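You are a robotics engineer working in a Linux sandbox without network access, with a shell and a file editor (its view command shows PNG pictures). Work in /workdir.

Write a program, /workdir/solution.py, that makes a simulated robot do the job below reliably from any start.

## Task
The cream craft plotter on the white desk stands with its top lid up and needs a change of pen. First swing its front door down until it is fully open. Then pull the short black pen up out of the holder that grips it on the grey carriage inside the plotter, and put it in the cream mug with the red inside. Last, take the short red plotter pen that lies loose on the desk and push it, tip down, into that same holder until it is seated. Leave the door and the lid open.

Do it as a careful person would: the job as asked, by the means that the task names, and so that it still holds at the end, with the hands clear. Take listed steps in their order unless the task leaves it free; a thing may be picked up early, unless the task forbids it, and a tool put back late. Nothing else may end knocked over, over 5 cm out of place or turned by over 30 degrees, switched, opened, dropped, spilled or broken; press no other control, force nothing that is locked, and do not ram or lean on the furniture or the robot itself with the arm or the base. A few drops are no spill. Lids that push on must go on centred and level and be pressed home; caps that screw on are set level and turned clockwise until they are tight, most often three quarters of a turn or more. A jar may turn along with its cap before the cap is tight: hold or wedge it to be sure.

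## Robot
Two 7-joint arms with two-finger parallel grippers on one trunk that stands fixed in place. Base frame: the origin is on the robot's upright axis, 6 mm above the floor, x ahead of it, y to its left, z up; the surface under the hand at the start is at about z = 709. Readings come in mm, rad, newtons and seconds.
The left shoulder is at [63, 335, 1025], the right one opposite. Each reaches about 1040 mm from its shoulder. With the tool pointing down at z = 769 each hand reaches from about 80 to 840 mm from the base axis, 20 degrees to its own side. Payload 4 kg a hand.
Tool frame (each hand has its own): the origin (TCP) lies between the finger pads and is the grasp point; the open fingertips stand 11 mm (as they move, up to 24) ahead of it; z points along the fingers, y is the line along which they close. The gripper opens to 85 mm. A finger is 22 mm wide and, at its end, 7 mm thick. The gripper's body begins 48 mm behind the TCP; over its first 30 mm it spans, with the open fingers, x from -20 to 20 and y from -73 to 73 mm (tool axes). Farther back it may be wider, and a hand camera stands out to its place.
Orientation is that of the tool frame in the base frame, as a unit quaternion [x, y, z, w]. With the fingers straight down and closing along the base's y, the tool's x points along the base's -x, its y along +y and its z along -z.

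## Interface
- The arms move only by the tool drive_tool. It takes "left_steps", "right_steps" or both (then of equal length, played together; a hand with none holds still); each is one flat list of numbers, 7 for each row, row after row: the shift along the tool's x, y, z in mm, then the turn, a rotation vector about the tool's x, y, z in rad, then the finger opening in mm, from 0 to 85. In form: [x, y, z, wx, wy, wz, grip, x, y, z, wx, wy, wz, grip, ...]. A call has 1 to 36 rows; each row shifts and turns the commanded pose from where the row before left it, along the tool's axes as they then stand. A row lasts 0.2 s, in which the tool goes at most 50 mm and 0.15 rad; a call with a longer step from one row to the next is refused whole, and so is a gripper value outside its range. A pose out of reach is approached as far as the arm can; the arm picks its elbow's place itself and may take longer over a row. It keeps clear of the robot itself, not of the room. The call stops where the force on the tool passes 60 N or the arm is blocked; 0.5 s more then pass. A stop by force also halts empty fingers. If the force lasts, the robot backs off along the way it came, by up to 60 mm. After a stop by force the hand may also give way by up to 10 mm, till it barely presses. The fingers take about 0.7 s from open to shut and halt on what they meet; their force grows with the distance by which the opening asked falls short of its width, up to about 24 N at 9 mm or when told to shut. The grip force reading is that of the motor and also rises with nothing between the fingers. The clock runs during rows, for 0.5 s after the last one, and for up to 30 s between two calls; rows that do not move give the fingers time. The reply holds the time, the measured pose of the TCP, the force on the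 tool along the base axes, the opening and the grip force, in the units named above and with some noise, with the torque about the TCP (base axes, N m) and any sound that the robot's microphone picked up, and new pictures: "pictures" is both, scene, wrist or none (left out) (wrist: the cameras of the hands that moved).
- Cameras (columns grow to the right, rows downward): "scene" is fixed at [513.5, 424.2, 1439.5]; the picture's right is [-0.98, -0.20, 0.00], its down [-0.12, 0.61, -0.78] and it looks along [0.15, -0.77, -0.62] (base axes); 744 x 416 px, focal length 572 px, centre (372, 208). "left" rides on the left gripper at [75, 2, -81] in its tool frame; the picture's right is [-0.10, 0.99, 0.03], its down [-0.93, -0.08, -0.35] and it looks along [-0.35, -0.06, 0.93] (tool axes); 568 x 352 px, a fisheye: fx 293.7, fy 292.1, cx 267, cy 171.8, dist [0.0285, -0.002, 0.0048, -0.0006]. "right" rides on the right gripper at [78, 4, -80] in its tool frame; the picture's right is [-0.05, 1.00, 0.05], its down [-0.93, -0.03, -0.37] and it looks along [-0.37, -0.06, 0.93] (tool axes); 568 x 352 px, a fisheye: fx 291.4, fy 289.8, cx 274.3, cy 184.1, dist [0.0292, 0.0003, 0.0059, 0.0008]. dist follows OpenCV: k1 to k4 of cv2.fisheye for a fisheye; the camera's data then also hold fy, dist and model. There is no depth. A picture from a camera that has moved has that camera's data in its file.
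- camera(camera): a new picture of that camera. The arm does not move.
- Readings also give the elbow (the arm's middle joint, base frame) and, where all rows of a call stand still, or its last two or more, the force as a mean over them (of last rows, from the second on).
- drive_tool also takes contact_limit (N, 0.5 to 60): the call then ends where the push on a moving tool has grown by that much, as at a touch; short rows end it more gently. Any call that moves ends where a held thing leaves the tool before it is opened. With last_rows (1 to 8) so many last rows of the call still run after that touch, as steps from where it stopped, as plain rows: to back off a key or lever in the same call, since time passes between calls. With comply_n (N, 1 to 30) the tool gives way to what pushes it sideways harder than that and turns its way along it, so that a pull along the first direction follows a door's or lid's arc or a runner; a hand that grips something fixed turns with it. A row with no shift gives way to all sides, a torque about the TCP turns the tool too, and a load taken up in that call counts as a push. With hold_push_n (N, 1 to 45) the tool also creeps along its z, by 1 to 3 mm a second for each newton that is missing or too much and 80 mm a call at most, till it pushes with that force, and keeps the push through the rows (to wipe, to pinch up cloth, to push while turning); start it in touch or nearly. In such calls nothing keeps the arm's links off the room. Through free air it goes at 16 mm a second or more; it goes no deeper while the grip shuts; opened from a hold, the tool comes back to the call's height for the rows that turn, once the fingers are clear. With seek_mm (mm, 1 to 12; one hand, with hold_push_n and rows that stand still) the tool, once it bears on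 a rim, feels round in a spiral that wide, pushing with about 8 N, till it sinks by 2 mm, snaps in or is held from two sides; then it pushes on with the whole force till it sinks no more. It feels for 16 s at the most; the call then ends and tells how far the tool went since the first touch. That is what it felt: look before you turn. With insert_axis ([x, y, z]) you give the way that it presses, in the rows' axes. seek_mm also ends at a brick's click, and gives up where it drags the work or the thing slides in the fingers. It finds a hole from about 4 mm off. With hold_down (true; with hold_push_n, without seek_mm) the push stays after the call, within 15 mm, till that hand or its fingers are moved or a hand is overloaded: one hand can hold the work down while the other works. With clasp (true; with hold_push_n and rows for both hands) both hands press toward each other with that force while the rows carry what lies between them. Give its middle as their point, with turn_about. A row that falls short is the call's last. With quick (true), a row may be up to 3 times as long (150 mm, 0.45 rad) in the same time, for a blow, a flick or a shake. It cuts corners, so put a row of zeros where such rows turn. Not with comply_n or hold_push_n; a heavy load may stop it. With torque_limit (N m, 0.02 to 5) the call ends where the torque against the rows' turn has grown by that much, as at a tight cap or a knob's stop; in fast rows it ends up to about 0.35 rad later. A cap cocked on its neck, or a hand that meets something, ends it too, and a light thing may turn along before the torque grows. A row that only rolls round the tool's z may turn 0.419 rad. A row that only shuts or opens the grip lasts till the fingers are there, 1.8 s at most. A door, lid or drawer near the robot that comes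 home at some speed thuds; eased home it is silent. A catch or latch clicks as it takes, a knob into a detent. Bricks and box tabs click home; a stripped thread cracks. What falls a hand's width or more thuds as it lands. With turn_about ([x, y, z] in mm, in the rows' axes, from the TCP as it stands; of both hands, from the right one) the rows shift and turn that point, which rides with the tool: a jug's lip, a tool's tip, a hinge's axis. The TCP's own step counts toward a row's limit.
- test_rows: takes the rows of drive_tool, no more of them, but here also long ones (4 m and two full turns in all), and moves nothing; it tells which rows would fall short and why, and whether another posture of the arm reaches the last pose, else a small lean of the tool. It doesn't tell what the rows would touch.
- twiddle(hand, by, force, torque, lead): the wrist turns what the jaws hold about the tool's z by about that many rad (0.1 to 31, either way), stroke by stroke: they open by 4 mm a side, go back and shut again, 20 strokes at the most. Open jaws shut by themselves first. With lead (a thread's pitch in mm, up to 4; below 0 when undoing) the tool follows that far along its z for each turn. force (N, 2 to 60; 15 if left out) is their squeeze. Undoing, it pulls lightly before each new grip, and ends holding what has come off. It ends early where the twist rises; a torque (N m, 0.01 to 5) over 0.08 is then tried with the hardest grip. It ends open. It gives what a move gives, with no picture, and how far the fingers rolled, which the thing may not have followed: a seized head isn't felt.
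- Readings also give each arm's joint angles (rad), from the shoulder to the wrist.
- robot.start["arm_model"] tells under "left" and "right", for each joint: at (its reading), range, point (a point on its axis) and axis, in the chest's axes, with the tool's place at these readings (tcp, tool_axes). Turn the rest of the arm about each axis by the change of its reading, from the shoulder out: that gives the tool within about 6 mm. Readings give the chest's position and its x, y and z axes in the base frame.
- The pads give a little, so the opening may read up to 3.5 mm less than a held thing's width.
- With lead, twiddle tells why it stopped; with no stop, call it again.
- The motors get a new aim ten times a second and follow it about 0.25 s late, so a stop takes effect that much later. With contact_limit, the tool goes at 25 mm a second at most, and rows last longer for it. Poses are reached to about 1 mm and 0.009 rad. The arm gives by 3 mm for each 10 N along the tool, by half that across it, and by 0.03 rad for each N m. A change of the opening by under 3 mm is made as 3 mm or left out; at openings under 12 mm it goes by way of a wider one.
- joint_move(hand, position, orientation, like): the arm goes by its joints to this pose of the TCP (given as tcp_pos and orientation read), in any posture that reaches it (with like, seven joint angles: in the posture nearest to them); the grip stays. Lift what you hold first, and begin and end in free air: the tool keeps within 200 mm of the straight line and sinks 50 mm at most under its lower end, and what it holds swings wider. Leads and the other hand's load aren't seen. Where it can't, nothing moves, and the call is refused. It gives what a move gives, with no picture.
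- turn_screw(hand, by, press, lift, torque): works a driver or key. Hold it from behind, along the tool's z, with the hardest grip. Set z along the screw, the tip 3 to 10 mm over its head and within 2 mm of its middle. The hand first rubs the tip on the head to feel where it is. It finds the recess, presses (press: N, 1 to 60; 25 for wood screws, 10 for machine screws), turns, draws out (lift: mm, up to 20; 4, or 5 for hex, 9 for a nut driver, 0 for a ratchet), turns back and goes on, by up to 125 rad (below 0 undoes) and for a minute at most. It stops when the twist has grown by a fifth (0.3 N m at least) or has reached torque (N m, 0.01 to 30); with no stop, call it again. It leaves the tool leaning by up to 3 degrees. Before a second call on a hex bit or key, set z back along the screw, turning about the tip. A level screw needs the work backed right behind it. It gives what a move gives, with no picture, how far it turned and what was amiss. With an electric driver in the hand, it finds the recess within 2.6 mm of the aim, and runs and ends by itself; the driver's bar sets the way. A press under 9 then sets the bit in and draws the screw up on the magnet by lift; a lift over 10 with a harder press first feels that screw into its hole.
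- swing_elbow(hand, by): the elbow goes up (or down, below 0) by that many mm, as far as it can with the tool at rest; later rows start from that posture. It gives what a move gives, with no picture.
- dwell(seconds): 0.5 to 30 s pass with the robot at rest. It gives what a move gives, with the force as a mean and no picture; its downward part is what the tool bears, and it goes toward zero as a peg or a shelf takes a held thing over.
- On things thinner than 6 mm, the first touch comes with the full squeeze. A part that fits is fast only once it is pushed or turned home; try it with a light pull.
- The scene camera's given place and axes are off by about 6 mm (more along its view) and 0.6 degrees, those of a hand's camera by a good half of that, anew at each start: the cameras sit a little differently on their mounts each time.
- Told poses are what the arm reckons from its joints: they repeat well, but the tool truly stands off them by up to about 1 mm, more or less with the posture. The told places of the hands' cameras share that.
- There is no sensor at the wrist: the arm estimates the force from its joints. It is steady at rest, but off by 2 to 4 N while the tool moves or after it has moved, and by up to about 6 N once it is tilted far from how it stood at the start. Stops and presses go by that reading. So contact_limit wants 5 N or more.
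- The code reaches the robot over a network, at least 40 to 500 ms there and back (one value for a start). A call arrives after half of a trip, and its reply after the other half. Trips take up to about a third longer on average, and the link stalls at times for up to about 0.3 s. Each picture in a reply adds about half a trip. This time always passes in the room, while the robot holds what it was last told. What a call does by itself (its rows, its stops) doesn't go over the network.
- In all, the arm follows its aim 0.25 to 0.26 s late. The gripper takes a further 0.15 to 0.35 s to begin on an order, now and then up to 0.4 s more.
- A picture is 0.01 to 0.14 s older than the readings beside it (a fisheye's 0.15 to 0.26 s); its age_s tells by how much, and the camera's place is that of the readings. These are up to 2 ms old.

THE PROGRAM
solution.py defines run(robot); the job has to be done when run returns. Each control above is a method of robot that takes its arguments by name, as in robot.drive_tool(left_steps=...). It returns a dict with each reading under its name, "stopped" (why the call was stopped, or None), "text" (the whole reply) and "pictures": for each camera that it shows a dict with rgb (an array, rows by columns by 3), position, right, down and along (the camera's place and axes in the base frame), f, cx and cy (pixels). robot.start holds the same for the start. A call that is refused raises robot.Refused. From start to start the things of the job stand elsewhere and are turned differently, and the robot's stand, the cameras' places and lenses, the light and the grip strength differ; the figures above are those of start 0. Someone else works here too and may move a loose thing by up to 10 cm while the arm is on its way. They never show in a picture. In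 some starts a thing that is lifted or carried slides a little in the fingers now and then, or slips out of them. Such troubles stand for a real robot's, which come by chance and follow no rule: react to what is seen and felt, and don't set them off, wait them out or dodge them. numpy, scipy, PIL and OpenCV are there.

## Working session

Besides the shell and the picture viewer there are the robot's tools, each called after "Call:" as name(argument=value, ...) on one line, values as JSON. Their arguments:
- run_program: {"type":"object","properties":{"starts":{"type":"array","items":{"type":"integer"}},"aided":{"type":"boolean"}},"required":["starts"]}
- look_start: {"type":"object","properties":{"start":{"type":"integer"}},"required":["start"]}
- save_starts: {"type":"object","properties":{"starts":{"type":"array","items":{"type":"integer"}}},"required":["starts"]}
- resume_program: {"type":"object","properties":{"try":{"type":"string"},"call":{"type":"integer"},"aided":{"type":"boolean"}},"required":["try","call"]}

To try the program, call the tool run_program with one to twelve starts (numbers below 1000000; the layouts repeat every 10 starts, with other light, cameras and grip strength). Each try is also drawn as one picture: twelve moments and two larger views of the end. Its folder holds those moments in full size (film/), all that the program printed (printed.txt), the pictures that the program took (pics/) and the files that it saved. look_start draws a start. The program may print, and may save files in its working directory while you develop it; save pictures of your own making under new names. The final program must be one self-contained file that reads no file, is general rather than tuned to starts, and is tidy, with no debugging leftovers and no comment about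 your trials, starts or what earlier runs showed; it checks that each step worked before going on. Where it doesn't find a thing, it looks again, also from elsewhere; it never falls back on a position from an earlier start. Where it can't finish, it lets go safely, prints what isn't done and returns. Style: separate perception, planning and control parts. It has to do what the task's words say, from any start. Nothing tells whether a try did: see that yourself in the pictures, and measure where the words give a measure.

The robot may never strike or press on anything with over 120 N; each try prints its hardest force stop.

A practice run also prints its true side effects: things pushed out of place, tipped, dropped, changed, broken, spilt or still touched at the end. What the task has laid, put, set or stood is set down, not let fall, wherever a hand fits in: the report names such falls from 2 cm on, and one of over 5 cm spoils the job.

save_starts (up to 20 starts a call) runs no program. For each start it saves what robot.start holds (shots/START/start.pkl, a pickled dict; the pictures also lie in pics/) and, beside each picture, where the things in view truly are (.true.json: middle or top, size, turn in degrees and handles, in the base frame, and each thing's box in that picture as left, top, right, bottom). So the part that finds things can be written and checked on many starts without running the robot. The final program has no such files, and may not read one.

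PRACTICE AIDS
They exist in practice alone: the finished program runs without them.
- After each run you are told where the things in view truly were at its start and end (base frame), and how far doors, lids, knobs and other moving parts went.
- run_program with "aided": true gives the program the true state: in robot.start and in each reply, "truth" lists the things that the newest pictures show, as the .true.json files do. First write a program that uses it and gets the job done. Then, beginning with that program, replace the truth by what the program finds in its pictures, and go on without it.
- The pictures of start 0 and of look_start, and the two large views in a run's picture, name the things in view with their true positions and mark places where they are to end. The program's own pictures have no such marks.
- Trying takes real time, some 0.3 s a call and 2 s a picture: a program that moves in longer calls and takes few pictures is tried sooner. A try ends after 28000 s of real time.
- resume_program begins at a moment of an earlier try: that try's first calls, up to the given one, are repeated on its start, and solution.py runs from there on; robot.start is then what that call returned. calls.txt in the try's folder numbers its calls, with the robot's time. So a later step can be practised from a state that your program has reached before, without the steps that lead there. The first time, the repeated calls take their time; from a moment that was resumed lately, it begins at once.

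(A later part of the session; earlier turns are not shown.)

Call:
run_program(starts=[70,71,72,73,74,75,76,77,78,79,80,81], aided=true)

```text
start 70: the program ran to its end; ended at 315 s after 193 calls; force stops 0; side effects: none; picture: runs/035_start70/film.png
truly, at the start (base frame, mm): plotter front door middle [842.0, -26.0, 777.0], turned to 0.0 degrees (shut 0.0, open 88.0); plotter pen middle [889.0, -161.0, 779.0], turned -96.0 degrees; heart mug middle [592.0, -292.0, 757.0], turned 173.0 degrees; plotter pen middle [451.0, -325.0, 717.0], turned -11.0 degrees; pen holder top [889.0, -161.0, 738.0], turned -96.0 degrees; grid craft mat middle [688.0, 9.0, 710.0], turned -95.0 degrees; store flyer middle [342.0, -419.0, 709.0], its own corners [[367.0, -341.0, 709.0], [261.0, -437.0, 709.0], [316.0, -497.0, 709.0], [422.0, -401.0, 709.0]], 100% lying open
truly, at the end (base frame, mm): plotter front door middle [794.0, -21.0, 730.0], turned to 88.0 degrees (shut 0.0, open 88.0); plotter pen middle [618.0, -286.0, 722.0], turned -118.0 degrees; heart mug middle [592.0, -292.0, 757.0], turned 173.0 degrees; plotter pen middle [890.0, -161.0, 779.0], turned -44.0 degrees; pen holder top [891.0, -161.0, 738.0], turned -96.0 degrees; glasses case flap middle [341.0, -595.0, 749.0], turned to -0.0 degrees (shut 0.0, open 140.0); receipt middle [342.0, -447.0, 710.0], its own corners [[348.0, -390.0, 710.0], [292.0, -474.0, 710.0], [337.0, -503.0, 709.0], [392.0, -420.0, 709.0]], 100% lying open; store flyer middle [342.0, -419.0, 709.0], its own corners [[367.0, -341.0, 709.0], [261.0, -437.0, 709.0], [316.0, -497.0, 709.0], [422.0, -401.0, 709.0]], 100% lying open; birthday coupon middle [363.0, -449.0, 710.0], its own corners [[367.0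, -386.0, 710.0], [305.0, -473.0, 710.0], [360.0, -512.0, 709.0], [422.0, -425.0, 709.0]], 100% lying open; glasses case middle [345.0, -590.0, 729.0], turned -128.0 degrees; headphone cord middle [515.0, -467.0, 723.0]
truly, parts that move: plotter front door turns from 0 (shut) to 88 (open) degrees: 0 at the start, 0 to 88 on the way, 88 at the end; glasses case flap turns from 0 (shut) to 140 (open) degrees: -0 at the start, -0 to -0 on the way, -0 at the end; plotter power key slides from 0 (shut) to 2 (open) mm: -0 at the start, -0 to -0 on the way, -0 at the end; plotter heart key slides from 0 (shut) to 2 (open) mm: -0 at the start, -0 to -0 on the way, -0 at the end; plotter lid turns from 0 (shut) to 92 (open) degrees: 92 at the start, 92 to 92 on the way, 92 at the end; plotter pen holder slides from 0 (shut) to 9 (open) mm: -0 at the start, -0 to 8.6 on the way, 0 at the end; plotter slider slides from -33 (shut) to 33 (open) mm: 0 at the start, -0.5 to 3.1 on the way, 1.5 at the end; plotter star key slides from 0 (shut) to 2 (open) mm: -0 at the start, -0 to -0 on the way, -0 at the end
The pen is changed.

start 71: the program ran to its end; ended at 368 s after 193 calls; force stops 0; side effects: none; picture: runs/035_start71/film.png
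truly, at the start (base frame, mm): plotter front door middle [802.0, 55.0, 750.0], turned to 0.0 degrees (shut 0.0, open 88.0); plotter pen middle [851.0, -75.0, 752.0], turned -94.0 degrees; heart mug middle [549.0, -197.0, 733.0], turned -5.0 degrees; plotter pen middle [417.0, -311.0, 692.0], turned -14.0 degrees; pen holder top [851.0, -75.0, 712.0], turned -94.0 degrees; headphone cord middle [459.0, -342.0, 687.0]; lamp head middle [841.0, -257.0, 1162.0], turned to 0.0 degrees (shut -20.0, open 35.0); headphones middle [573.0, -375.0, 698.0], turned -98.0 degrees; plotter star key middle [812.0, -179.0, 811.0], slid to -0.0 (shut 0.0, open 2.0); headphone jack plug middle [482.0, -426.0, 688.0], turned -100.0 degrees; birthday coupon middle [352.0, -368.0, 686.0], its own corners [[357.0, -307.0, 685.0], [295.0, -390.0, 686.0], [346.0, -429.0, 685.0], [409.0, -346.0, 685.0]], 100% lying open; plotter heart key middle [814.0, -158.0, 811.0], slid to -0.0 (shut 0.0, open 2.0); store flyer middle [328.0, -339.0, 685.0], its own corners [[351.0, -263.0, 685.0], [251.0, -359.0, 685.0], [305.0, -416.0, 685.0], [405.0, -320.0, 685.0]], 100% lying open; plotter power key middle [815.0, -137.0, 811.0], slid to -0.0 (shut 0.0, open 2.0); receipt middle [330.0, -366.0, 686.0], its own corners [[334.0, -312.0, 686.0], [282.0, -394.0, 685.0], [326.0, -421.0, 685.0], [377.0, -339.0, 685.0]], 100% lying open; glasses case flap middle [366.0, -483.0, 725.0], turned to -0.0 degrees (shut 0.0, open 140.0)
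truly, at the end (base frame, mm): plotter front door middle [755.0, 59.0, 705.0], turned to 88.0 degrees (shut 0.0, open 88.0); plotter pen middle [530.0, -193.0, 699.0], turned -149.0 degrees; heart mug middle [549.0, -197.0, 733.0], turned -5.0 degrees; plotter pen middle [852.0, -74.0, 752.0], turned 46.0 degrees; pen holder top [853.0, -75.0, 712.0], turned -94.0 degrees; glasses case flap middle [366.0, -483.0, 725.0], turned to -0.0 degrees (shut 0.0, open 140.0); glasses case middle [368.0, -476.0, 705.0], turned -100.0 degrees; candle lid middle [543.0, -547.0, 761.0], turned -156.0 degrees; receipt middle [335.0, -367.0, 686.0], its own corners [[341.0, -312.0, 686.0], [287.0, -393.0, 685.0], [330.0, -421.0, 685.0], [384.0, -341.0, 685.0]], 100% lying open; birthday coupon middle [358.0, -369.0, 686.0], its own corners [[364.0, -309.0, 685.0], [300.0, -390.0, 686.0], [351.0, -430.0, 685.0], [415.0, -349.0, 685.0]], 100% lying open
truly, parts that move: plotter front door turns from 0 (shut) to 88 (open) degrees: 0 at the start, 0 to 88 on the way, 88 at the end; lamp head turns from -20 (shut) to 35 (open) degrees: 0 at the start, 0 to 0 on the way, 0 at the end; plotter star key slides from 0 (shut) to 2 (open) mm: -0 at the start, -0 to -0 on the way, -0 at the end; plotter heart key slides from 0 (shut) to 2 (open) mm: -0 at the start, -0 to -0 on the way, -0 at the end; plotter power key slides from 0 (shut) to 2 (open) mm: -0 at the start, -0 to -0 on the way, -0 at the end; glasses case flap turns from 0 (shut) to 140 (open) degrees: -0 at the start, -0 to -0 on the way, -0 at the end; plotter lid turns from 0 (shut) to 92 (open) degrees: 92 at the start, 92 to 92 on the way, 92 at the end; plotter pen holder slides from 0 (shut) to 8 (open) mm: -0 at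 the start, -0 to 8.3 on the way, 0.4 at the end
The pen is changed.

start 72: the program ran to its end; ended at 393 s after 232 calls; force stops 0; side effects: none; picture: runs/035_start72/film.png
truly, at the start (base frame, mm): plotter front door middle [822.0, 279.0, 797.0], turned to 0.0 degrees (shut 0.0, open 88.0); plotter pen middle [956.0, 220.0, 799.0], turned -49.0 degrees; heart mug middle [843.0, -91.0, 781.0], turned 43.0 degrees; plotter pen middle [821.0, -276.0, 736.0], turned 41.0 degrees; pen holder top [956.0, 220.0, 757.0], turned -49.0 degrees; tablet cover middle [469.0, 445.0, 739.0], turned to -0.0 degrees (shut 0.0, open 150.0); tablet middle [469.0, 445.0, 732.0], turned -53.0 degrees
truly, at the end (base frame, mm): plotter front door middle [784.0, 245.0, 749.0], turned to 88.0 degrees (shut 0.0, open 88.0); plotter pen middle [844.0, -119.0, 774.0], turned -92.0 degrees; heart mug middle [843.0, -91.0, 781.0], turned 43.0 degrees; plotter pen middle [957.0, 221.0, 798.0], turned 38.0 degrees; pen holder top [958.0, 221.0, 756.0], turned -49.0 degrees; stiff dust cover middle [571.0, 670.0, 881.0], turned -49.0 degrees; tablet cover middle [469.0, 445.0, 739.0], turned to -0.0 degrees (shut 0.0, open 150.0); padded floral pouch middle [332.0, 627.0, 758.0]; tablet middle [469.0, 445.0, 732.0], turned -53.0 degrees; spiral coloring book middle [333.0, 626.0, 738.0], turned -57.0 degrees; drawing pad middle [333.0, 623.0, 730.0], turned -56.0 degrees
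truly, parts that move: plotter front door turns from 0 (shut) to 88 (open) degrees: 0 at the start, 0 to 88 on the way, 88 at the end; tablet cover turns from 0 (shut) to 150 (open) degrees: -0 at the start, -0 to -0 on the way, -0 at the end; plotter power key slides from 0 (shut) to 2 (open) mm: -0 at the start, -0 to -0 on the way, -0 at the end; plotter lid turns from 0 (shut) to 92 (open) degrees: 92 at the start, 92 to 92 on the way, 92 at the end; plotter pen holder slides from 0 (shut) to 9 (open) mm: -0 at the start, -0 to 8.8 on the way, 1.4 at the end; plotter heart key slides from 0 (shut) to 2 (open) mm: -0 at the start, -0 to -0 on the way, -0 at the end; plotter slider slides from -34 (shut) to 34 (open) mm: 0 at the start, -0.3 to 3.3 on the way, 3.3 at the end; plotter star key slides from 0 (shut) to 2 (open) mm: -0 at the start, -0 to -0 on the way, -0 at the end
The pen is changed.

start 73: the program ran to its end; ended at 286 s after 186 calls; force stops 0; side effects: none; picture: runs/035_start73/film.png
truly, at the start (base frame, mm): plotter front door middle [796.0, 108.0, 790.0], turned to 0.0 degrees (shut 0.0, open 88.0); plotter pen middle [863.0, -20.0, 792.0], turned -88.0 degrees; heart mug middle [635.0, -191.0, 768.0], turned -132.0 degrees; plotter pen middle [444.0, -250.0, 730.0], turned 4.0 degrees; pen holder top [863.0, -20.0, 751.0], turned -88.0 degrees; store flyer middle [354.0, -357.0, 722.0], its own corners [[369.0, -276.0, 722.0], [277.0, -387.0, 722.0], [340.0, -439.0, 722.0], [431.0, -327.0, 722.0]], 100% lying open; headphone cord middle [501.0, -364.0, 724.0]; birthday coupon middle [382.0, -386.0, 723.0], its own corners [[381.0, -322.0, 722.0], [326.0, -415.0, 723.0], [384.0, -449.0, 722.0], [439.0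, -356.0, 722.0]], 100% lying open; receipt middle [359.0, -385.0, 723.0], its own corners [[357.0, -328.0, 723.0], [313.0, -419.0, 722.0], [362.0, -442.0, 722.0], [405.0, -351.0, 722.0]], 100% lying open; headphones middle [614.0, -362.0, 735.0], turned -92.0 degrees; grid craft mat middle [637.0, 120.0, 723.0], turned -87.0 degrees; glasses case flap middle [411.0, -500.0, 761.0], turned to -0.0 degrees (shut 0.0, open 140.0); headphone jack plug middle [521.0, -458.0, 725.0], turned -108.0 degrees
truly, at the end (base frame, mm): plotter front door middle [747.0, 106.0, 743.0], turned to 88.0 degrees (shut 0.0, open 88.0); plotter pen middle [645.0, -180.0, 735.0], turned 61.0 degrees; heart mug middle [635.0, -191.0, 768.0], turned -132.0 degrees; plotter pen middle [866.0, -19.0, 792.0], turned -86.0 degrees; pen holder top [867.0, -20.0, 751.0], turned -88.0 degrees; glasses case flap middle [411.0, -500.0, 761.0], turned to -0.0 degrees (shut 0.0, open 140.0); glasses case middle [412.0, -493.0, 742.0], turned -94.0 degrees; receipt middle [359.0, -385.0, 723.0], its own corners [[357.0, -328.0, 723.0], [313.0, -419.0, 722.0], [362.0, -442.0, 722.0], [405.0, -351.0, 722.0]], 100% lying open; birthday coupon middle [382.0, -386.0, 723.0], its own corners [[381.0, -322.0, 722.0], [326.0, -415.0, 723.0], [384.0, -449.0, 722.0], [439.0, -356.0, 722.0]], 100% lying open; envelope middle [276.0, -529.0, 730.0], its own corners [[242.0, -449.0, 730.0], [216.0, -591.0, 730.0], [310.0, -608.0, 730.0], [336.0, -467.0, 730.0]], 100% lying open; store flyer middle [354.0, -357.0, 722.0], its own corners [[369.0, -276.0, 722.0], [277.0, -387.0, 722.0], [340.0, -439.0, 722.0], [431.0, -327.0, 722.0]], 100% lying open; padded mailer middle [271.0, -526.0, 726.0]; gift tag middle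 [380.0, -584.0, 722.0], turned -98.0 degrees; candle lid middle [602.0, -545.0, 799.0], turned -150.0 degrees; headphone cord middle [501.0, -364.0, 724.0]; headphone jack plug middle [521.0, -458.0, 725.0], turned -108.0 degrees
truly, parts that move: plotter front door turns from 0 (shut) to 88 (open) degrees: 0 at the start, 0 to 88 on the way, 88 at the end; glasses case flap turns from 0 (shut) to 140 (open) degrees: -0 at the start, -0 to -0 on the way, -0 at the end; plotter lid turns from 0 (shut) to 92 (open) degrees: 92 at the start, 92 to 92 on the way, 92 at the end; plotter power key slides from 0 (shut) to 2 (open) mm: -0 at the start, -0 to -0 on the way, -0 at the end; plotter pen holder slides from 0 (shut) to 9 (open) mm: -0 at the start, -0 to 8.6 on the way, 0 at the end; plotter heart key slides from 0 (shut) to 2 (open) mm: -0 at the start, -0 to -0 on the way, -0 at the end; plotter slider slides from -34 (shut) to 34 (open) mm: 0 at the start, 0 to 4.1 on the way, 3.9 at the end; plotter star key slides from 0 (shut) to 2 (open) mm: -0 at the start, -0 to -0 on the way, -0 at the end
The pen is changed.

start 74: the program ran to its end; ended at 337 s after 184 calls; force stops 0; side effects: none; picture: runs/035_start74/film.png
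truly, at the start (base frame, mm): plotter front door middle [897.0, 71.0, 776.0], turned to 0.0 degrees (shut 0.0, open 88.0); plotter pen middle [951.0, -61.0, 778.0], turned -93.0 degrees; heart mug middle [725.0, -190.0, 760.0], turned 153.0 degrees; plotter pen middle [516.0, -244.0, 716.0], turned 1.0 degrees; pen holder top [951.0, -61.0, 737.0], turned -93.0 degrees; store flyer middle [419.0, -343.0, 709.0], its own corners [[441.0, -264.0, 709.0], [340.0, -364.0, 709.0], [397.0, -421.0, 709.0], [497.0, -321.0, 709.0]], 100% lying open; birthday coupon middle [444.0, -371.0, 710.0], its own corners [[448.0, -308.0, 709.0], [386.0, -394.0, 710.0], [440.0, -433.0, 709.0], [502.0, -347.0, 709.0]], 100% lying open; receipt middle [421.0, -370.0, 709.0], its own corners [[424.0, -314.0, 709.0], [372.0, -399.0, 709.0], [418.0, -427.0, 709.0], [469.0, -342.0, 709.0]], 100% lying open; headphone cord middle [562.0, -364.0, 710.0]; glasses case flap middle [461.0, -489.0, 750.0], turned to -0.0 degrees (shut 0.0, open 140.0); headphones middle [672.0, -375.0, 722.0], turned -97.0 degrees; glasses case middle [462.0, -482.0, 730.0], turned -99.0 degrees; headphone jack plug middle [573.0, -458.0, 711.0], turned -113.0 degrees; mint box middle [565.0, -507.0, 714.0], turned -61.0 degrees; candle lid middle [643.0, -552.0, 785.0], turned -155.0 degrees; grid craft mat middle [743.0, 98.0, 709.0], turned -93.0 degrees
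truly, at the end (base frame, mm): plotter front door middle [849.0, 73.0, 729.0], turned to 88.0 degrees (shut 0.0, open 88.0); heart mug middle [725.0, -190.0, 760.0], turned 153.0 degrees; plotter pen middle [955.0, -61.0, 778.0], turned -97.0 degrees; pen holder top [955.0, -62.0, 737.0], turned -93.0 degrees; glasses case flap middle [461.0, -489.0, 750.0], turned to -0.0 degrees (shut 0.0, open 140.0); envelope middle [325.0, -504.0, 717.0], its own corners [[299.0, -422.0, 717.0], [260.0, -559.0, 716.0], [351.0, -585.0, 717.0], [390.0, -449.0, 717.0]], 100% lying open; padded mailer middle [321.0, -501.0, 712.0]; glasses case middle [462.0, -482.0, 730.0], turned -99.0 degrees; receipt middle [421.0, -370.0, 709.0], its own corners [[424.0, -314.0, 709.0], [372.0, -399.0, 709.0], [418.0, -427.0, 709.0], [469.0, -342.0, 709.0]], 100% lying open; store flyer middle [419.0, -343.0, 709.0], its own corners [[441.0, -264.0, 709.0], [340.0, -364.0, 709.0], [397.0, -421.0, 709.0], [497.0, -321.0, 709.0]], 100% lying open; birthday coupon middle [444.0, -371.0, 710.0], its own corners [[448.0, -308.0, 709.0], [386.0, -394.0, 710.0], [440.0, -433.0, 709.0], [502.0, -347.0, 709.0]], 100% lying open
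truly, parts that move: plotter front door turns from 0 (shut) to 88 (open) degrees: 0 at the start, 0 to 88 on the way, 88 at the end; glasses case flap turns from 0 (shut) to 140 (open) degrees: -0 at the start, -0 to -0 on the way, -0 at the end; plotter power key slides from 0 (shut) to 2 (open) mm: -0 at the start, -0 to -0 on the way, -0 at the end; plotter heart key slides from 0 (shut) to 2 (open) mm: -0 at the start, -0 to -0 on the way, -0 at the end; plotter lid turns from 0 (shut) to 92 (open) degrees: 92 at the start, 92 to 92 on the way, 92 at the end; plotter pen holder slides from 0 (shut) to 9 (open) mm: -0 at the start, -0 to 8.5 on the way, -0 at the end; plotter slider slides from -33 (shut) to 33 (open) mm: 0 at the start, -0.1 to 8.2 on the way, 4.6 at the end; plotter star key slides from 0 (shut) to 2 (open) mm: -0 at the start, -0 to -0 on the way, -0 at the end
The pen is changed.

start 75: the program ran to its end; ended at 355 s after 201 calls; force stops 0; side effects: none; picture: runs/035_start75/film.png
truly, at the start (base frame, mm): plotter front door middle [912.0, 165.0, 782.0], turned to 0.0 degrees (shut 0.0, open 88.0); plotter pen middle [984.0, 40.0, 784.0], turned -85.0 degrees; heart mug middle [703.0, -121.0, 760.0], turned -14.0 degrees; plotter pen middle [576.0, -205.0, 722.0], turned 3.0 degrees; pen holder top [984.0, 40.0, 743.0], turned -85.0 degrees; store flyer middle [489.0, -317.0, 714.0], its own corners [[501.0, -235.0, 714.0], [413.0, -349.0, 714.0], [478.0, -399.0, 714.0], [566.0, -284.0, 714.0]], 100% lying open; receipt middle [496.0, -344.0, 715.0], its own corners [[491.0, -287.0, 715.0], [451.0, -380.0, 715.0], [500.0, -401.0, 714.0], [540.0, -309.0, 714.0]], 100% lying open; birthday coupon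 middle [519.0, -344.0, 715.0], its own corners [[515.0, -281.0, 715.0], [464.0, -376.0, 715.0], [523.0, -407.0, 714.0], [574.0, -313.0, 714.0]], 100% lying open; grid craft mat middle [753.0, 171.0, 715.0], turned -85.0 degrees
truly, at the end (base frame, mm): plotter front door middle [863.0, 161.0, 735.0], turned to 88.0 degrees (shut 0.0, open 88.0); heart mug middle [703.0, -121.0, 760.0], turned -14.0 degrees; plotter pen middle [985.0, 40.0, 784.0], turned -90.0 degrees; pen holder top [985.0, 40.0, 743.0], turned -85.0 degrees; envelope middle [418.0, -491.0, 722.0], its own corners [[381.0, -413.0, 722.0], [360.0, -556.0, 722.0], [455.0, -569.0, 722.0], [476.0, -427.0, 722.0]], 100% lying open; padded mailer middle [413.0, -489.0, 718.0]; glasses case flap middle [552.0, -457.0, 754.0], turned to -0.0 degrees (shut 0.0, open 140.0)
truly, parts that move: plotter front door turns from 0 (shut) to 88 (open) degrees: 0 at the start, 0 to 88 on the way, 88 at the end; glasses case flap turns from 0 (shut) to 140 (open) degrees: -0 at the start, -0 to -0 on the way, -0 at the end; plotter power key slides from 0 (shut) to 2 (open) mm: -0 at the start, -0 to -0 on the way, -0 at the end; plotter lid turns from 0 (shut) to 92 (open) degrees: 92 at the start, 92 to 92 on the way, 92 at the end; plotter pen holder slides from 0 (shut) to 9 (open) mm: -0 at the start, -0 to 8.6 on the way, 0 at the end; plotter heart key slides from 0 (shut) to 2 (open) mm: -0 at the start, -0 to -0 on the way, -0 at the end; plotter slider slides from -34 (shut) to 34 (open) mm: 0 at the start, -1.4 to 2.3 on the way, 1.1 at the end; plotter star key slides from 0 (shut) to 2 (open) mm: -0 at the start, -0 to -0 on the way, -0 at the end
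The pen is changed.

start 76: the program ran to its end; ended at 440 s after 245 calls; force stops 0; side effects: none; picture: runs/035_start76/film.png
truly, at the start (base frame, mm): plotter front door middle [857.0, 232.0, 775.0], turned to 0.0 degrees (shut 0.0, open 88.0); plotter pen middle [989.0, 180.0, 777.0], turned -47.0 degrees; heart mug middle [877.0, -131.0, 759.0], turned -135.0 degrees; plotter pen middle [826.0, -259.0, 716.0], turned 47.0 degrees; pen holder top [989.0, 180.0, 736.0], turned -47.0 degrees; tablet cover middle [508.0, 380.0, 718.0], turned to -0.0 degrees (shut 0.0, open 150.0)
truly, at the end (base frame, mm): plotter front door middle [822.0, 199.0, 728.0], turned to 88.0 degrees (shut 0.0, open 88.0); heart mug middle [877.0, -131.0, 759.0], turned -135.0 degrees; plotter pen middle [988.0, 183.0, 777.0], turned -60.0 degrees; pen holder top [989.0, 183.0, 736.0], turned -47.0 degrees; stiff dust cover middle [598.0, 603.0, 857.0], turned -47.0 degrees; padded floral pouch middle [368.0, 552.0, 737.0]; spiral coloring book middle [368.0, 551.0, 717.0], turned -55.0 degrees; drawing pad middle [368.0, 548.0, 710.0], turned -54.0 degrees
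truly, parts that move: plotter front door turns from 0 (shut) to 88 (open) degrees: 0 at the start, 0 to 88 on the way, 88 at the end; tablet cover turns from 0 (shut) to 150 (open) degrees: -0 at the start, -0 to -0 on the way, -0 at the end; plotter lid turns from 0 (shut) to 92 (open) degrees: 92 at the start, 92 to 92 on the way, 92 at the end; plotter power key slides from 0 (shut) to 2 (open) mm: -0 at the start, -0 to -0 on the way, -0 at the end; plotter pen holder slides from 0 (shut) to 9 (open) mm: -0 at the start, -0 to 8.5 on the way, -0 at the end; plotter slider slides from -33 (shut) to 33 (open) mm: 0 at the start, -0.6 to 2.5 on the way, 2 at the end; plotter heart key slides from 0 (shut) to 2 (open) mm: -0 at the start, -0 to -0 on the way, -0 at the end; plotter star key slides from 0 (shut) to 2 (open) mm: -0 at the start, -0 to -0 on the way, -0 at the end
The pen is changed.

start 77: the program ran to its end; ended at 271 s after 184 calls; force stops 0; side effects: none; picture: runs/035_start77/film.png
truly, at the start (base frame, mm): plotter front door middle [809.0, 187.0, 772.0], turned to 0.0 degrees (shut 0.0, open 88.0); plotter pen middle [883.0, 66.0, 774.0], turned -84.0 degrees; heart mug middle [611.0, -120.0, 756.0], turned 12.0 degrees; plotter pen middle [500.0, -255.0, 713.0], turned 6.0 degrees; pen holder top [883.0, 66.0, 733.0], turned -84.0 degrees; headphone cord middle [549.0, -296.0, 707.0]; birthday coupon middle [433.0, -325.0, 706.0], its own corners [[428.0, -263.0, 705.0], [380.0, -357.0, 706.0], [439.0, -387.0, 705.0], [487.0, -293.0, 705.0]], 100% lying open; store flyer middle [404.0, -299.0, 705.0], its own corners [[413.0, -217.0, 705.0], [330.0, -333.0, 705.0], [395.0, -380.0, 705.0], [478.0, -265.0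, 705.0]], 100% lying open; receipt middle [411.0, -325.0, 706.0], its own corners [[404.0, -269.0, 706.0], [367.0, -362.0, 705.0], [417.0, -382.0, 705.0], [454.0, -289.0, 705.0]], 100% lying open; headphones middle [658.0, -288.0, 717.0], turned -88.0 degrees; glasses case flap middle [469.0, -436.0, 744.0], turned to -0.0 degrees (shut 0.0, open 140.0); grid craft mat middle [652.0, 190.0, 706.0], turned -83.0 degrees; headphone jack plug middle [575.0, -387.0, 708.0], turned -104.0 degrees; glasses case middle [469.0, -429.0, 725.0], turned -90.0 degrees; candle lid middle [660.0, -468.0, 782.0], turned -146.0 degrees; mint box middle [575.0, -436.0, 711.0], turned -52.0 degrees
truly, at the end (base frame, mm): plotter front door middle [761.0, 182.0, 725.0], turned to 88.0 degrees (shut 0.0, open 88.0); plotter pen middle [593.0, -114.0, 719.0], turned 61.0 degrees; heart mug middle [611.0, -120.0, 756.0], turned 12.0 degrees; plotter pen middle [882.0, 66.0, 773.0], turned 18.0 degrees; pen holder top [883.0, 66.0, 733.0], turned -84.0 degrees; glasses case flap middle [469.0, -436.0, 744.0], turned to -0.0 degrees (shut 0.0, open 140.0); envelope middle [338.0, -473.0, 713.0], its own corners [[299.0, -396.0, 713.0], [282.0, -537.0, 713.0], [376.0, -549.0, 713.0], [393.0, -408.0, 713.0]], 100% lying open; padded mailer middle [333.0, -470.0, 709.0]; glasses case middle [469.0, -429.0, 725.0], turned -90.0 degrees; receipt middle [411.0, -325.0, 706.0], its own corners [[404.0, -269.0, 706.0], [367.0, -362.0, 705.0], [417.0, -381.0, 705.0], [454.0, -289.0, 705.0]], 100% lying open; gift tag middle [444.0, -520.0, 705.0], turned -94.0 degrees
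truly, parts that move: plotter front door turns from 0 (shut) to 88 (open) degrees: 0 at the start, 0 to 88 on the way, 88 at the end; glasses case flap turns from 0 (shut) to 140 (open) degrees: -0 at the start, -0 to -0 on the way, -0 at the end; tablet cover turns from 0 (shut) to 150 (open) degrees: -0 at the start, -0 to -0 on the way, -0 at the end; plotter power key slides from 0 (shut) to 2 (open) mm: -0 at the start, -0 to -0 on the way, -0 at the end; plotter lid turns from 0 (shut) to 92 (open) degrees: 92 at the start, 92 to 92 on the way, 92 at the end; plotter heart key slides from 0 (shut) to 2 (open) mm: -0 at the start, -0 to -0 on the way, -0 at the end; plotter pen holder slides from 0 (shut) to 9 (open) mm: -0 at the start, -0 to 8.5 on the way, 0.7 at the end; plotter slider slides from -33 (shut) to 33 (open) mm: 0 at the start, -1.5 to 0.2 on the way, -0 at the end
The pen is changed.

start 78: the program ran to its end; ended at 315 s after 180 calls; force stops 0; side effects: none; picture: runs/035_start78/film.png
truly, at the start (base frame, mm): plotter front door middle [839.0, 161.0, 775.0], turned to 0.0 degrees (shut 0.0, open 88.0); plotter pen middle [915.0, 41.0, 777.0], turned -83.0 degrees; heart mug middle [646.0, -144.0, 757.0], turned 165.0 degrees; plotter pen middle [538.0, -282.0, 716.0], turned 7.0 degrees; pen holder top [915.0, 41.0, 736.0], turned -83.0 degrees; store flyer middle [444.0, -328.0, 709.0], its own corners [[452.0, -247.0, 708.0], [371.0, -363.0, 708.0], [436.0, -409.0, 708.0], [517.0, -293.0, 708.0]], 100% lying open; receipt middle [451.0, -354.0, 709.0], its own corners [[444.0, -299.0, 709.0], [409.0, -391.0, 709.0], [458.0, -410.0, 708.0], [493.0, -318.0, 709.0]], 100% lying open; birthday coupon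 middle [474.0, -356.0, 711.0], its own corners [[468.0, -294.0, 709.0], [422.0, -389.0, 710.0], [481.0, -418.0, 714.0], [527.0, -323.0, 708.0]], 100% lying open
truly, at the end (base frame, mm): plotter front door middle [792.0, 155.0, 729.0], turned to 88.0 degrees (shut 0.0, open 88.0); plotter pen middle [667.0, -148.0, 726.0], turned -125.0 degrees; heart mug middle [646.0, -144.0, 757.0], turned 165.0 degrees; plotter pen middle [916.0, 41.0, 776.0], turned 18.0 degrees; pen holder top [916.0, 41.0, 735.0], turned -83.0 degrees; glasses case flap middle [511.0, -467.0, 752.0], turned to -0.0 degrees (shut 0.0, open 140.0); envelope middle [381.0, -501.0, 716.0], its own corners [[341.0, -426.0, 716.0], [326.0, -567.0, 716.0], [420.0, -577.0, 716.0], [435.0, -436.0, 716.0]], 100% lying open; padded mailer middle [374.0, -501.0, 712.0]; receipt middle [451.0, -354.0, 709.0], its own corners [[444.0, -299.0, 709.0], [409.0, -391.0, 709.0], [458.0, -410.0, 708.0], [493.0, -318.0, 709.0]], 100% lying open; glasses case middle [511.0, -458.0, 731.0], turned -90.0 degrees; store flyer middle [444.0, -328.0, 709.0], its own corners [[452.0, -247.0, 708.0], [371.0, -363.0, 708.0], [436.0, -409.0, 708.0], [517.0, -293.0, 708.0]], 100% lying open
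truly, parts that move: plotter front door turns from 0 (shut) to 88 (open) degrees: 0 at the start, 0 to 88 on the way, 88 at the end; glasses case flap turns from 0 (shut) to 140 (open) degrees: -0 at the start, -0 to -0 on the way, -0 at the end; plotter power key slides from 0 (shut) to 2 (open) mm: -0 at the start, -0 to -0 on the way, -0 at the end; plotter heart key slides from 0 (shut) to 2 (open) mm: -0 at the start, -0 to -0 on the way, -0 at the end; plotter lid turns from 0 (shut) to 92 (open) degrees: 92 at the start, 92 to 92 on the way, 92 at the end; plotter pen holder slides from 0 (shut) to 8 (open) mm: -0 at the start, -0 to 8.5 on the way, 1.1 at the end; plotter slider slides from -33 (shut) to 33 (open) mm: 0 at the start, 0 to 2.3 on the way, 1.8 at the end; plotter star key slides from 0 (shut) to 2 (open) mm: -0 at the start, -0 to -0 on the way, -0 at the end
The pen is changed.

start 79: the program ran to its end; ended at 298 s after 187 calls; force stops 0; side effects: none; picture: runs/035_start79/film.png
truly, at the start (base frame, mm): plotter front door middle [843.0, 116.0, 797.0], turned to 0.0 degrees (shut 0.0, open 88.0); plotter pen middle [901.0, -19.0, 799.0], turned -92.0 degrees; heart mug middle [672.0, -140.0, 773.0], turned 169.0 degrees; plotter pen middle [463.0, -289.0, 735.0], turned -2.0 degrees; pen holder top [901.0, -19.0, 757.0], turned -92.0 degrees; grid craft mat middle [683.0, 141.0, 728.0], turned -92.0 degrees; store flyer middle [359.0, -320.0, 728.0], its own corners [[380.0, -238.0, 728.0], [278.0, -344.0, 728.0], [338.0, -401.0, 728.0], [439.0, -296.0, 728.0]], 100% lying open; birthday coupon middle [385.0, -345.0, 729.0], its own corners [[388.0, -281.0, 728.0], [326.0, -371.0, 728.0], [382.0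, -410.0, 728.0], [445.0, -320.0, 728.0]], 100% lying open; receipt middle [362.0, -348.0, 728.0], its own corners [[364.0, -290.0, 728.0], [312.0, -379.0, 728.0], [360.0, -406.0, 728.0], [411.0, -318.0, 728.0]], 100% lying open; headphone cord middle [507.0, -339.0, 729.0]; glasses case flap middle [405.0, -472.0, 772.0], turned to -0.0 degrees (shut 0.0, open 140.0); headphones middle [620.0, -346.0, 741.0], turned -96.0 degrees; tablet cover middle [698.0, 479.0, 738.0], turned to -0.0 degrees (shut 0.0, open 150.0); glasses case middle [406.0, -464.0, 751.0], turned -98.0 degrees; headphone jack plug middle [520.0, -435.0, 730.0], turned -112.0 degrees; tablet middle [698.0, 479.0, 732.0], turned -97.0 degrees
truly, at the end (base frame, mm): plotter front door middle [793.0, 118.0, 749.0], turned to 88.0 degrees (shut 0.0, open 88.0); plotter pen middle [693.0, -144.0, 741.0], turned -124.0 degrees; heart mug middle [672.0, -140.0, 773.0], turned 169.0 degrees; plotter pen middle [901.0, -18.0, 798.0], turned 5.0 degrees; pen holder top [902.0, -19.0, 756.0], turned -92.0 degrees; glasses case flap middle [405.0, -472.0, 772.0], turned to -0.0 degrees (shut 0.0, open 140.0); glasses case middle [406.0, -464.0, 751.0], turned -98.0 degrees; envelope middle [266.0, -488.0, 736.0], its own corners [[238.0, -404.0, 736.0], [200.0, -546.0, 736.0], [294.0, -571.0, 736.0], [332.0, -430.0, 736.0]], 100% lying open; padded mailer middle [261.0, -485.0, 731.0]; receipt middle [362.0, -348.0, 728.0], its own corners [[364.0, -290.0, 728.0], [312.0, -379.0, 728.0], [360.0, -406.0, 728.0], [411.0, -318.0, 728.0]], 100% lying open; birthday coupon middle [390.0, -345.0, 729.0], its own corners [[395.0, -281.0, 728.0], [330.0, -368.0, 729.0], [385.0, -409.0, 728.0], [450.0, -321.0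, 728.0]], 100% lying open; store flyer middle [359.0, -320.0, 728.0], its own corners [[380.0, -238.0, 728.0], [278.0, -344.0, 728.0], [338.0, -401.0, 728.0], [439.0, -296.0, 728.0]], 100% lying open; gift tag middle [367.0, -552.0, 728.0], turned -102.0 degrees; candle lid middle [594.0, -530.0, 806.0], turned -154.0 degrees; mint box middle [513.0, -486.0, 733.0], turned -60.0 degrees; headphone jack plug middle [520.0, -435.0, 730.0], turned -112.0 degrees
truly, parts that move: plotter front door turns from 0 (shut) to 88 (open) degrees: 0 at the start, 0 to 88 on the way, 88 at the end; glasses case flap turns from 0 (shut) to 140 (open) degrees: -0 at the start, -0 to -0 on the way, -0 at the end; tablet cover turns from 0 (shut) to 150 (open) degrees: -0 at the start, -0 to -0 on the way, -0 at the end; plotter power key slides from 0 (shut) to 2 (open) mm: -0 at the start, -0 to -0 on the way, -0 at the end; plotter lid turns from 0 (shut) to 92 (open) degrees: 92 at the start, 92 to 92 on the way, 92 at the end; plotter heart key slides from 0 (shut) to 2 (open) mm: -0 at the start, -0 to -0 on the way, -0 at the end; plotter pen holder slides from 0 (shut) to 9 (open) mm: -0 at the start, -0 to 8.8 on the way, 0.4 at the end; plotter slider slides from -34 (shut) to 34 (open) mm: 0 at the start, 0 to 2.1 on the way, 1.6 at the end
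The pen is changed.

start 80: the program ran to its end; ended at 351 s after 188 calls; force stops 0; side effects: none; picture: runs/035_start80/film.png
truly, at the start (base frame, mm): plotter front door middle [842.0, -26.0, 777.0], turned to 0.0 degrees (shut 0.0, open 88.0); plotter pen middle [889.0, -161.0, 779.0], turned -96.0 degrees; heart mug middle [592.0, -292.0, 757.0], turned 173.0 degrees; plotter pen middle [452.0, -326.0, 717.0], turned -9.0 degrees; pen holder top [889.0, -161.0, 738.0], turned -96.0 degrees; store flyer middle [342.0, -419.0, 709.0], its own corners [[367.0, -341.0, 709.0], [261.0, -437.0, 709.0], [316.0, -497.0, 709.0], [422.0, -401.0, 709.0]], 100% lying open; headphone cord middle [516.0, -470.0, 720.0]; birthday coupon middle [365.0, -449.0, 710.0], its own corners [[369.0, -387.0, 710.0], [307.0, -473.0, 710.0], [361.0, -512.0, 709.0], [423.0, -425.0, 709.0]], 100% lying open; receipt middle [343.0, -447.0, 710.0], its own corners [[348.0, -391.0, 710.0], [293.0, -474.0, 710.0], [337.0, -503.0, 709.0], [393.0, -420.0, 709.0]], 100% lying open; headphones middle [498.0, -531.0, 727.0], turned 14.0 degrees; glasses case flap middle [365.0, -584.0, 749.0], turned to -0.0 degrees (shut 0.0, open 140.0); lamp head middle [873.0, -349.0, 1201.0], turned to 0.0 degrees (shut -20.0, open 35.0)
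truly, at the end (base frame, mm): plotter front door middle [794.0, -21.0, 730.0], turned to 88.0 degrees (shut 0.0, open 88.0); plotter pen middle [615.0, -290.0, 722.0], turned -52.0 degrees; heart mug middle [592.0, -292.0, 757.0], turned 173.0 degrees; plotter pen middle [891.0, -161.0, 779.0], turned -47.0 degrees; pen holder top [891.0, -161.0, 738.0], turned -96.0 degrees; glasses case flap middle [365.0, -584.0, 749.0], turned to -0.0 degrees (shut 0.0, open 140.0); receipt middle [343.0, -447.0, 710.0], its own corners [[348.0, -391.0, 710.0], [293.0, -474.0, 710.0], [337.0, -503.0, 709.0], [393.0, -420.0, 709.0]], 100% lying open; store flyer middle [342.0, -419.0, 709.0], its own corners [[367.0, -341.0, 709.0], [261.0, -437.0, 709.0], [316.0, -497.0, 709.0], [422.0, -401.0, 709.0]], 100% lying open; birthday coupon middle [365.0, -449.0, 710.0], its own corners [[369.0, -387.0, 710.0], [307.0, -473.0, 710.0], [361.0, -512.0, 709.0], [423.0, -425.0, 709.0]], 100% lying open; glasses case middle [368.0, -577.0, 729.0], turned -116.0 degrees; envelope middle [239.0, -577.0, 717.0], its own corners [[217.0, -493.0, 717.0], [171.0, -629.0, 717.0], [261.0, -660.0, 717.0], [308.0, -524.0, 717.0]], 100% lying open; headphones middle [498.0, -531.0, 727.0], turned 14.0 degrees; padded mailer middle [235.0, -573.0, 713.0]
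truly, parts that move: plotter front door turns from 0 (shut) to 88 (open) degrees: 0 at the start, 0 to 88 on the way, 88 at the end; glasses case flap turns from 0 (shut) to 140 (open) degrees: -0 at the start, -0 to -0 on the way, -0 at the end; lamp head turns from -20 (shut) to 35 (open) degrees: 0 at the start, 0 to 0 on the way, 0 at the end; plotter power key slides from 0 (shut) to 2 (open) mm: -0 at the start, -0 to -0 on the way, -0 at the end; plotter lid turns from 0 (shut) to 92 (open) degrees: 92 at the start, 92 to 92 on the way, 92 at the end; plotter heart key slides from 0 (shut) to 2 (open) mm: -0 at the start, -0 to -0 on the way, -0 at the end; plotter pen holder slides from 0 (shut) to 9 (open) mm: -0 at the start, -0 to 8.6 on the way, -0 at the end; plotter slider slides from -33 (shut) to 33 (open) mm: 0 at the start, -0.2 to 2.4 on the way, 1.9 at the end
The pen is changed.

start 81: the program ran to its end; ended at 311 s after 180 calls; force stops 0; side effects: none; picture: runs/035_start81/film.png
truly, at the start (base frame, mm): plotter front door middle [802.0, 55.0, 750.0], turned to 0.0 degrees (shut 0.0, open 88.0); plotter pen middle [851.0, -74.0, 752.0], turned -94.0 degrees; heart mug middle [549.0, -197.0, 733.0], turned -5.0 degrees; plotter pen middle [415.0, -311.0, 692.0], turned -13.0 degrees; grid craft mat middle [652.0, 85.0, 686.0], turned -94.0 degrees; headphone cord middle [459.0, -342.0, 687.0]; store flyer middle [328.0, -339.0, 685.0], its own corners [[351.0, -263.0, 685.0], [251.0, -359.0, 685.0], [305.0, -416.0, 685.0], [405.0, -320.0, 685.0]], 100% lying open; birthday coupon middle [352.0, -368.0, 686.0], its own corners [[357.0, -307.0, 685.0], [295.0, -390.0, 686.0], [346.0, -429.0, 685.0],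 [409.0, -346.0, 685.0]], 100% lying open; lamp head middle [841.0, -257.0, 1162.0], turned to 0.0 degrees (shut -20.0, open 35.0); receipt middle [330.0, -366.0, 686.0], its own corners [[334.0, -312.0, 686.0], [282.0, -394.0, 685.0], [326.0, -421.0, 685.0], [377.0, -339.0, 685.0]], 100% lying open
truly, at the end (base frame, mm): plotter front door middle [755.0, 59.0, 705.0], turned to 88.0 degrees (shut 0.0, open 88.0); plotter pen middle [527.0, -196.0, 698.0], turned 41.0 degrees; heart mug middle [549.0, -197.0, 733.0], turned -5.0 degrees; plotter pen middle [853.0, -74.0, 752.0], turned 93.0 degrees; pen holder top [854.0, -74.0, 712.0], turned -94.0 degrees; glasses case flap middle [367.0, -483.0, 725.0], turned to -0.0 degrees (shut 0.0, open 140.0); glasses case middle [368.0, -476.0, 705.0], turned -100.0 degrees; candle lid middle [543.0, -547.0, 761.0], turned -156.0 degrees; receipt middle [330.0, -366.0, 686.0], its own corners [[334.0, -312.0, 686.0], [282.0, -394.0, 685.0], [326.0, -421.0, 685.0], [377.0, -339.0, 685.0]], 100% lying open; birthday coupon middle [358.0, -368.0, 686.0], its own corners [[365.0, -308.0, 685.0], [300.0, -388.0, 686.0], [350.0, -429.0, 685.0], [415.0, -348.0, 685.0]], 100% lying open
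truly, parts that move: plotter front door turns from 0 (shut) to 88 (open) degrees: 0 at the start, 0 to 88 on the way, 88 at the end; lamp head turns from -20 (shut) to 35 (open) degrees: 0 at the start, 0 to 0 on the way, 0 at the end; glasses case flap turns from 0 (shut) to 140 (open) degrees: -0 at the start, -0 to -0 on the way, -0 at the end; plotter power key slides from 0 (shut) to 2 (open) mm: -0 at the start, -0 to -0 on the way, -0 at the end; plotter lid turns from 0 (shut) to 92 (open) degrees: 92 at the start, 92 to 92 on the way, 92 at the end; plotter heart key slides from 0 (shut) to 2 (open) mm: -0 at the start, -0 to -0 on the way, -0 at the end; plotter pen holder slides from 0 (shut) to 8 (open) mm: -0 at the start, -0 to 8.3 on the way, -0 at the end; plotter slider slides from -32 (shut) to 32 (open) mm: 0 at the start, 0 to 2.6 on the way, 2.2 at the end
The pen is changed.
```

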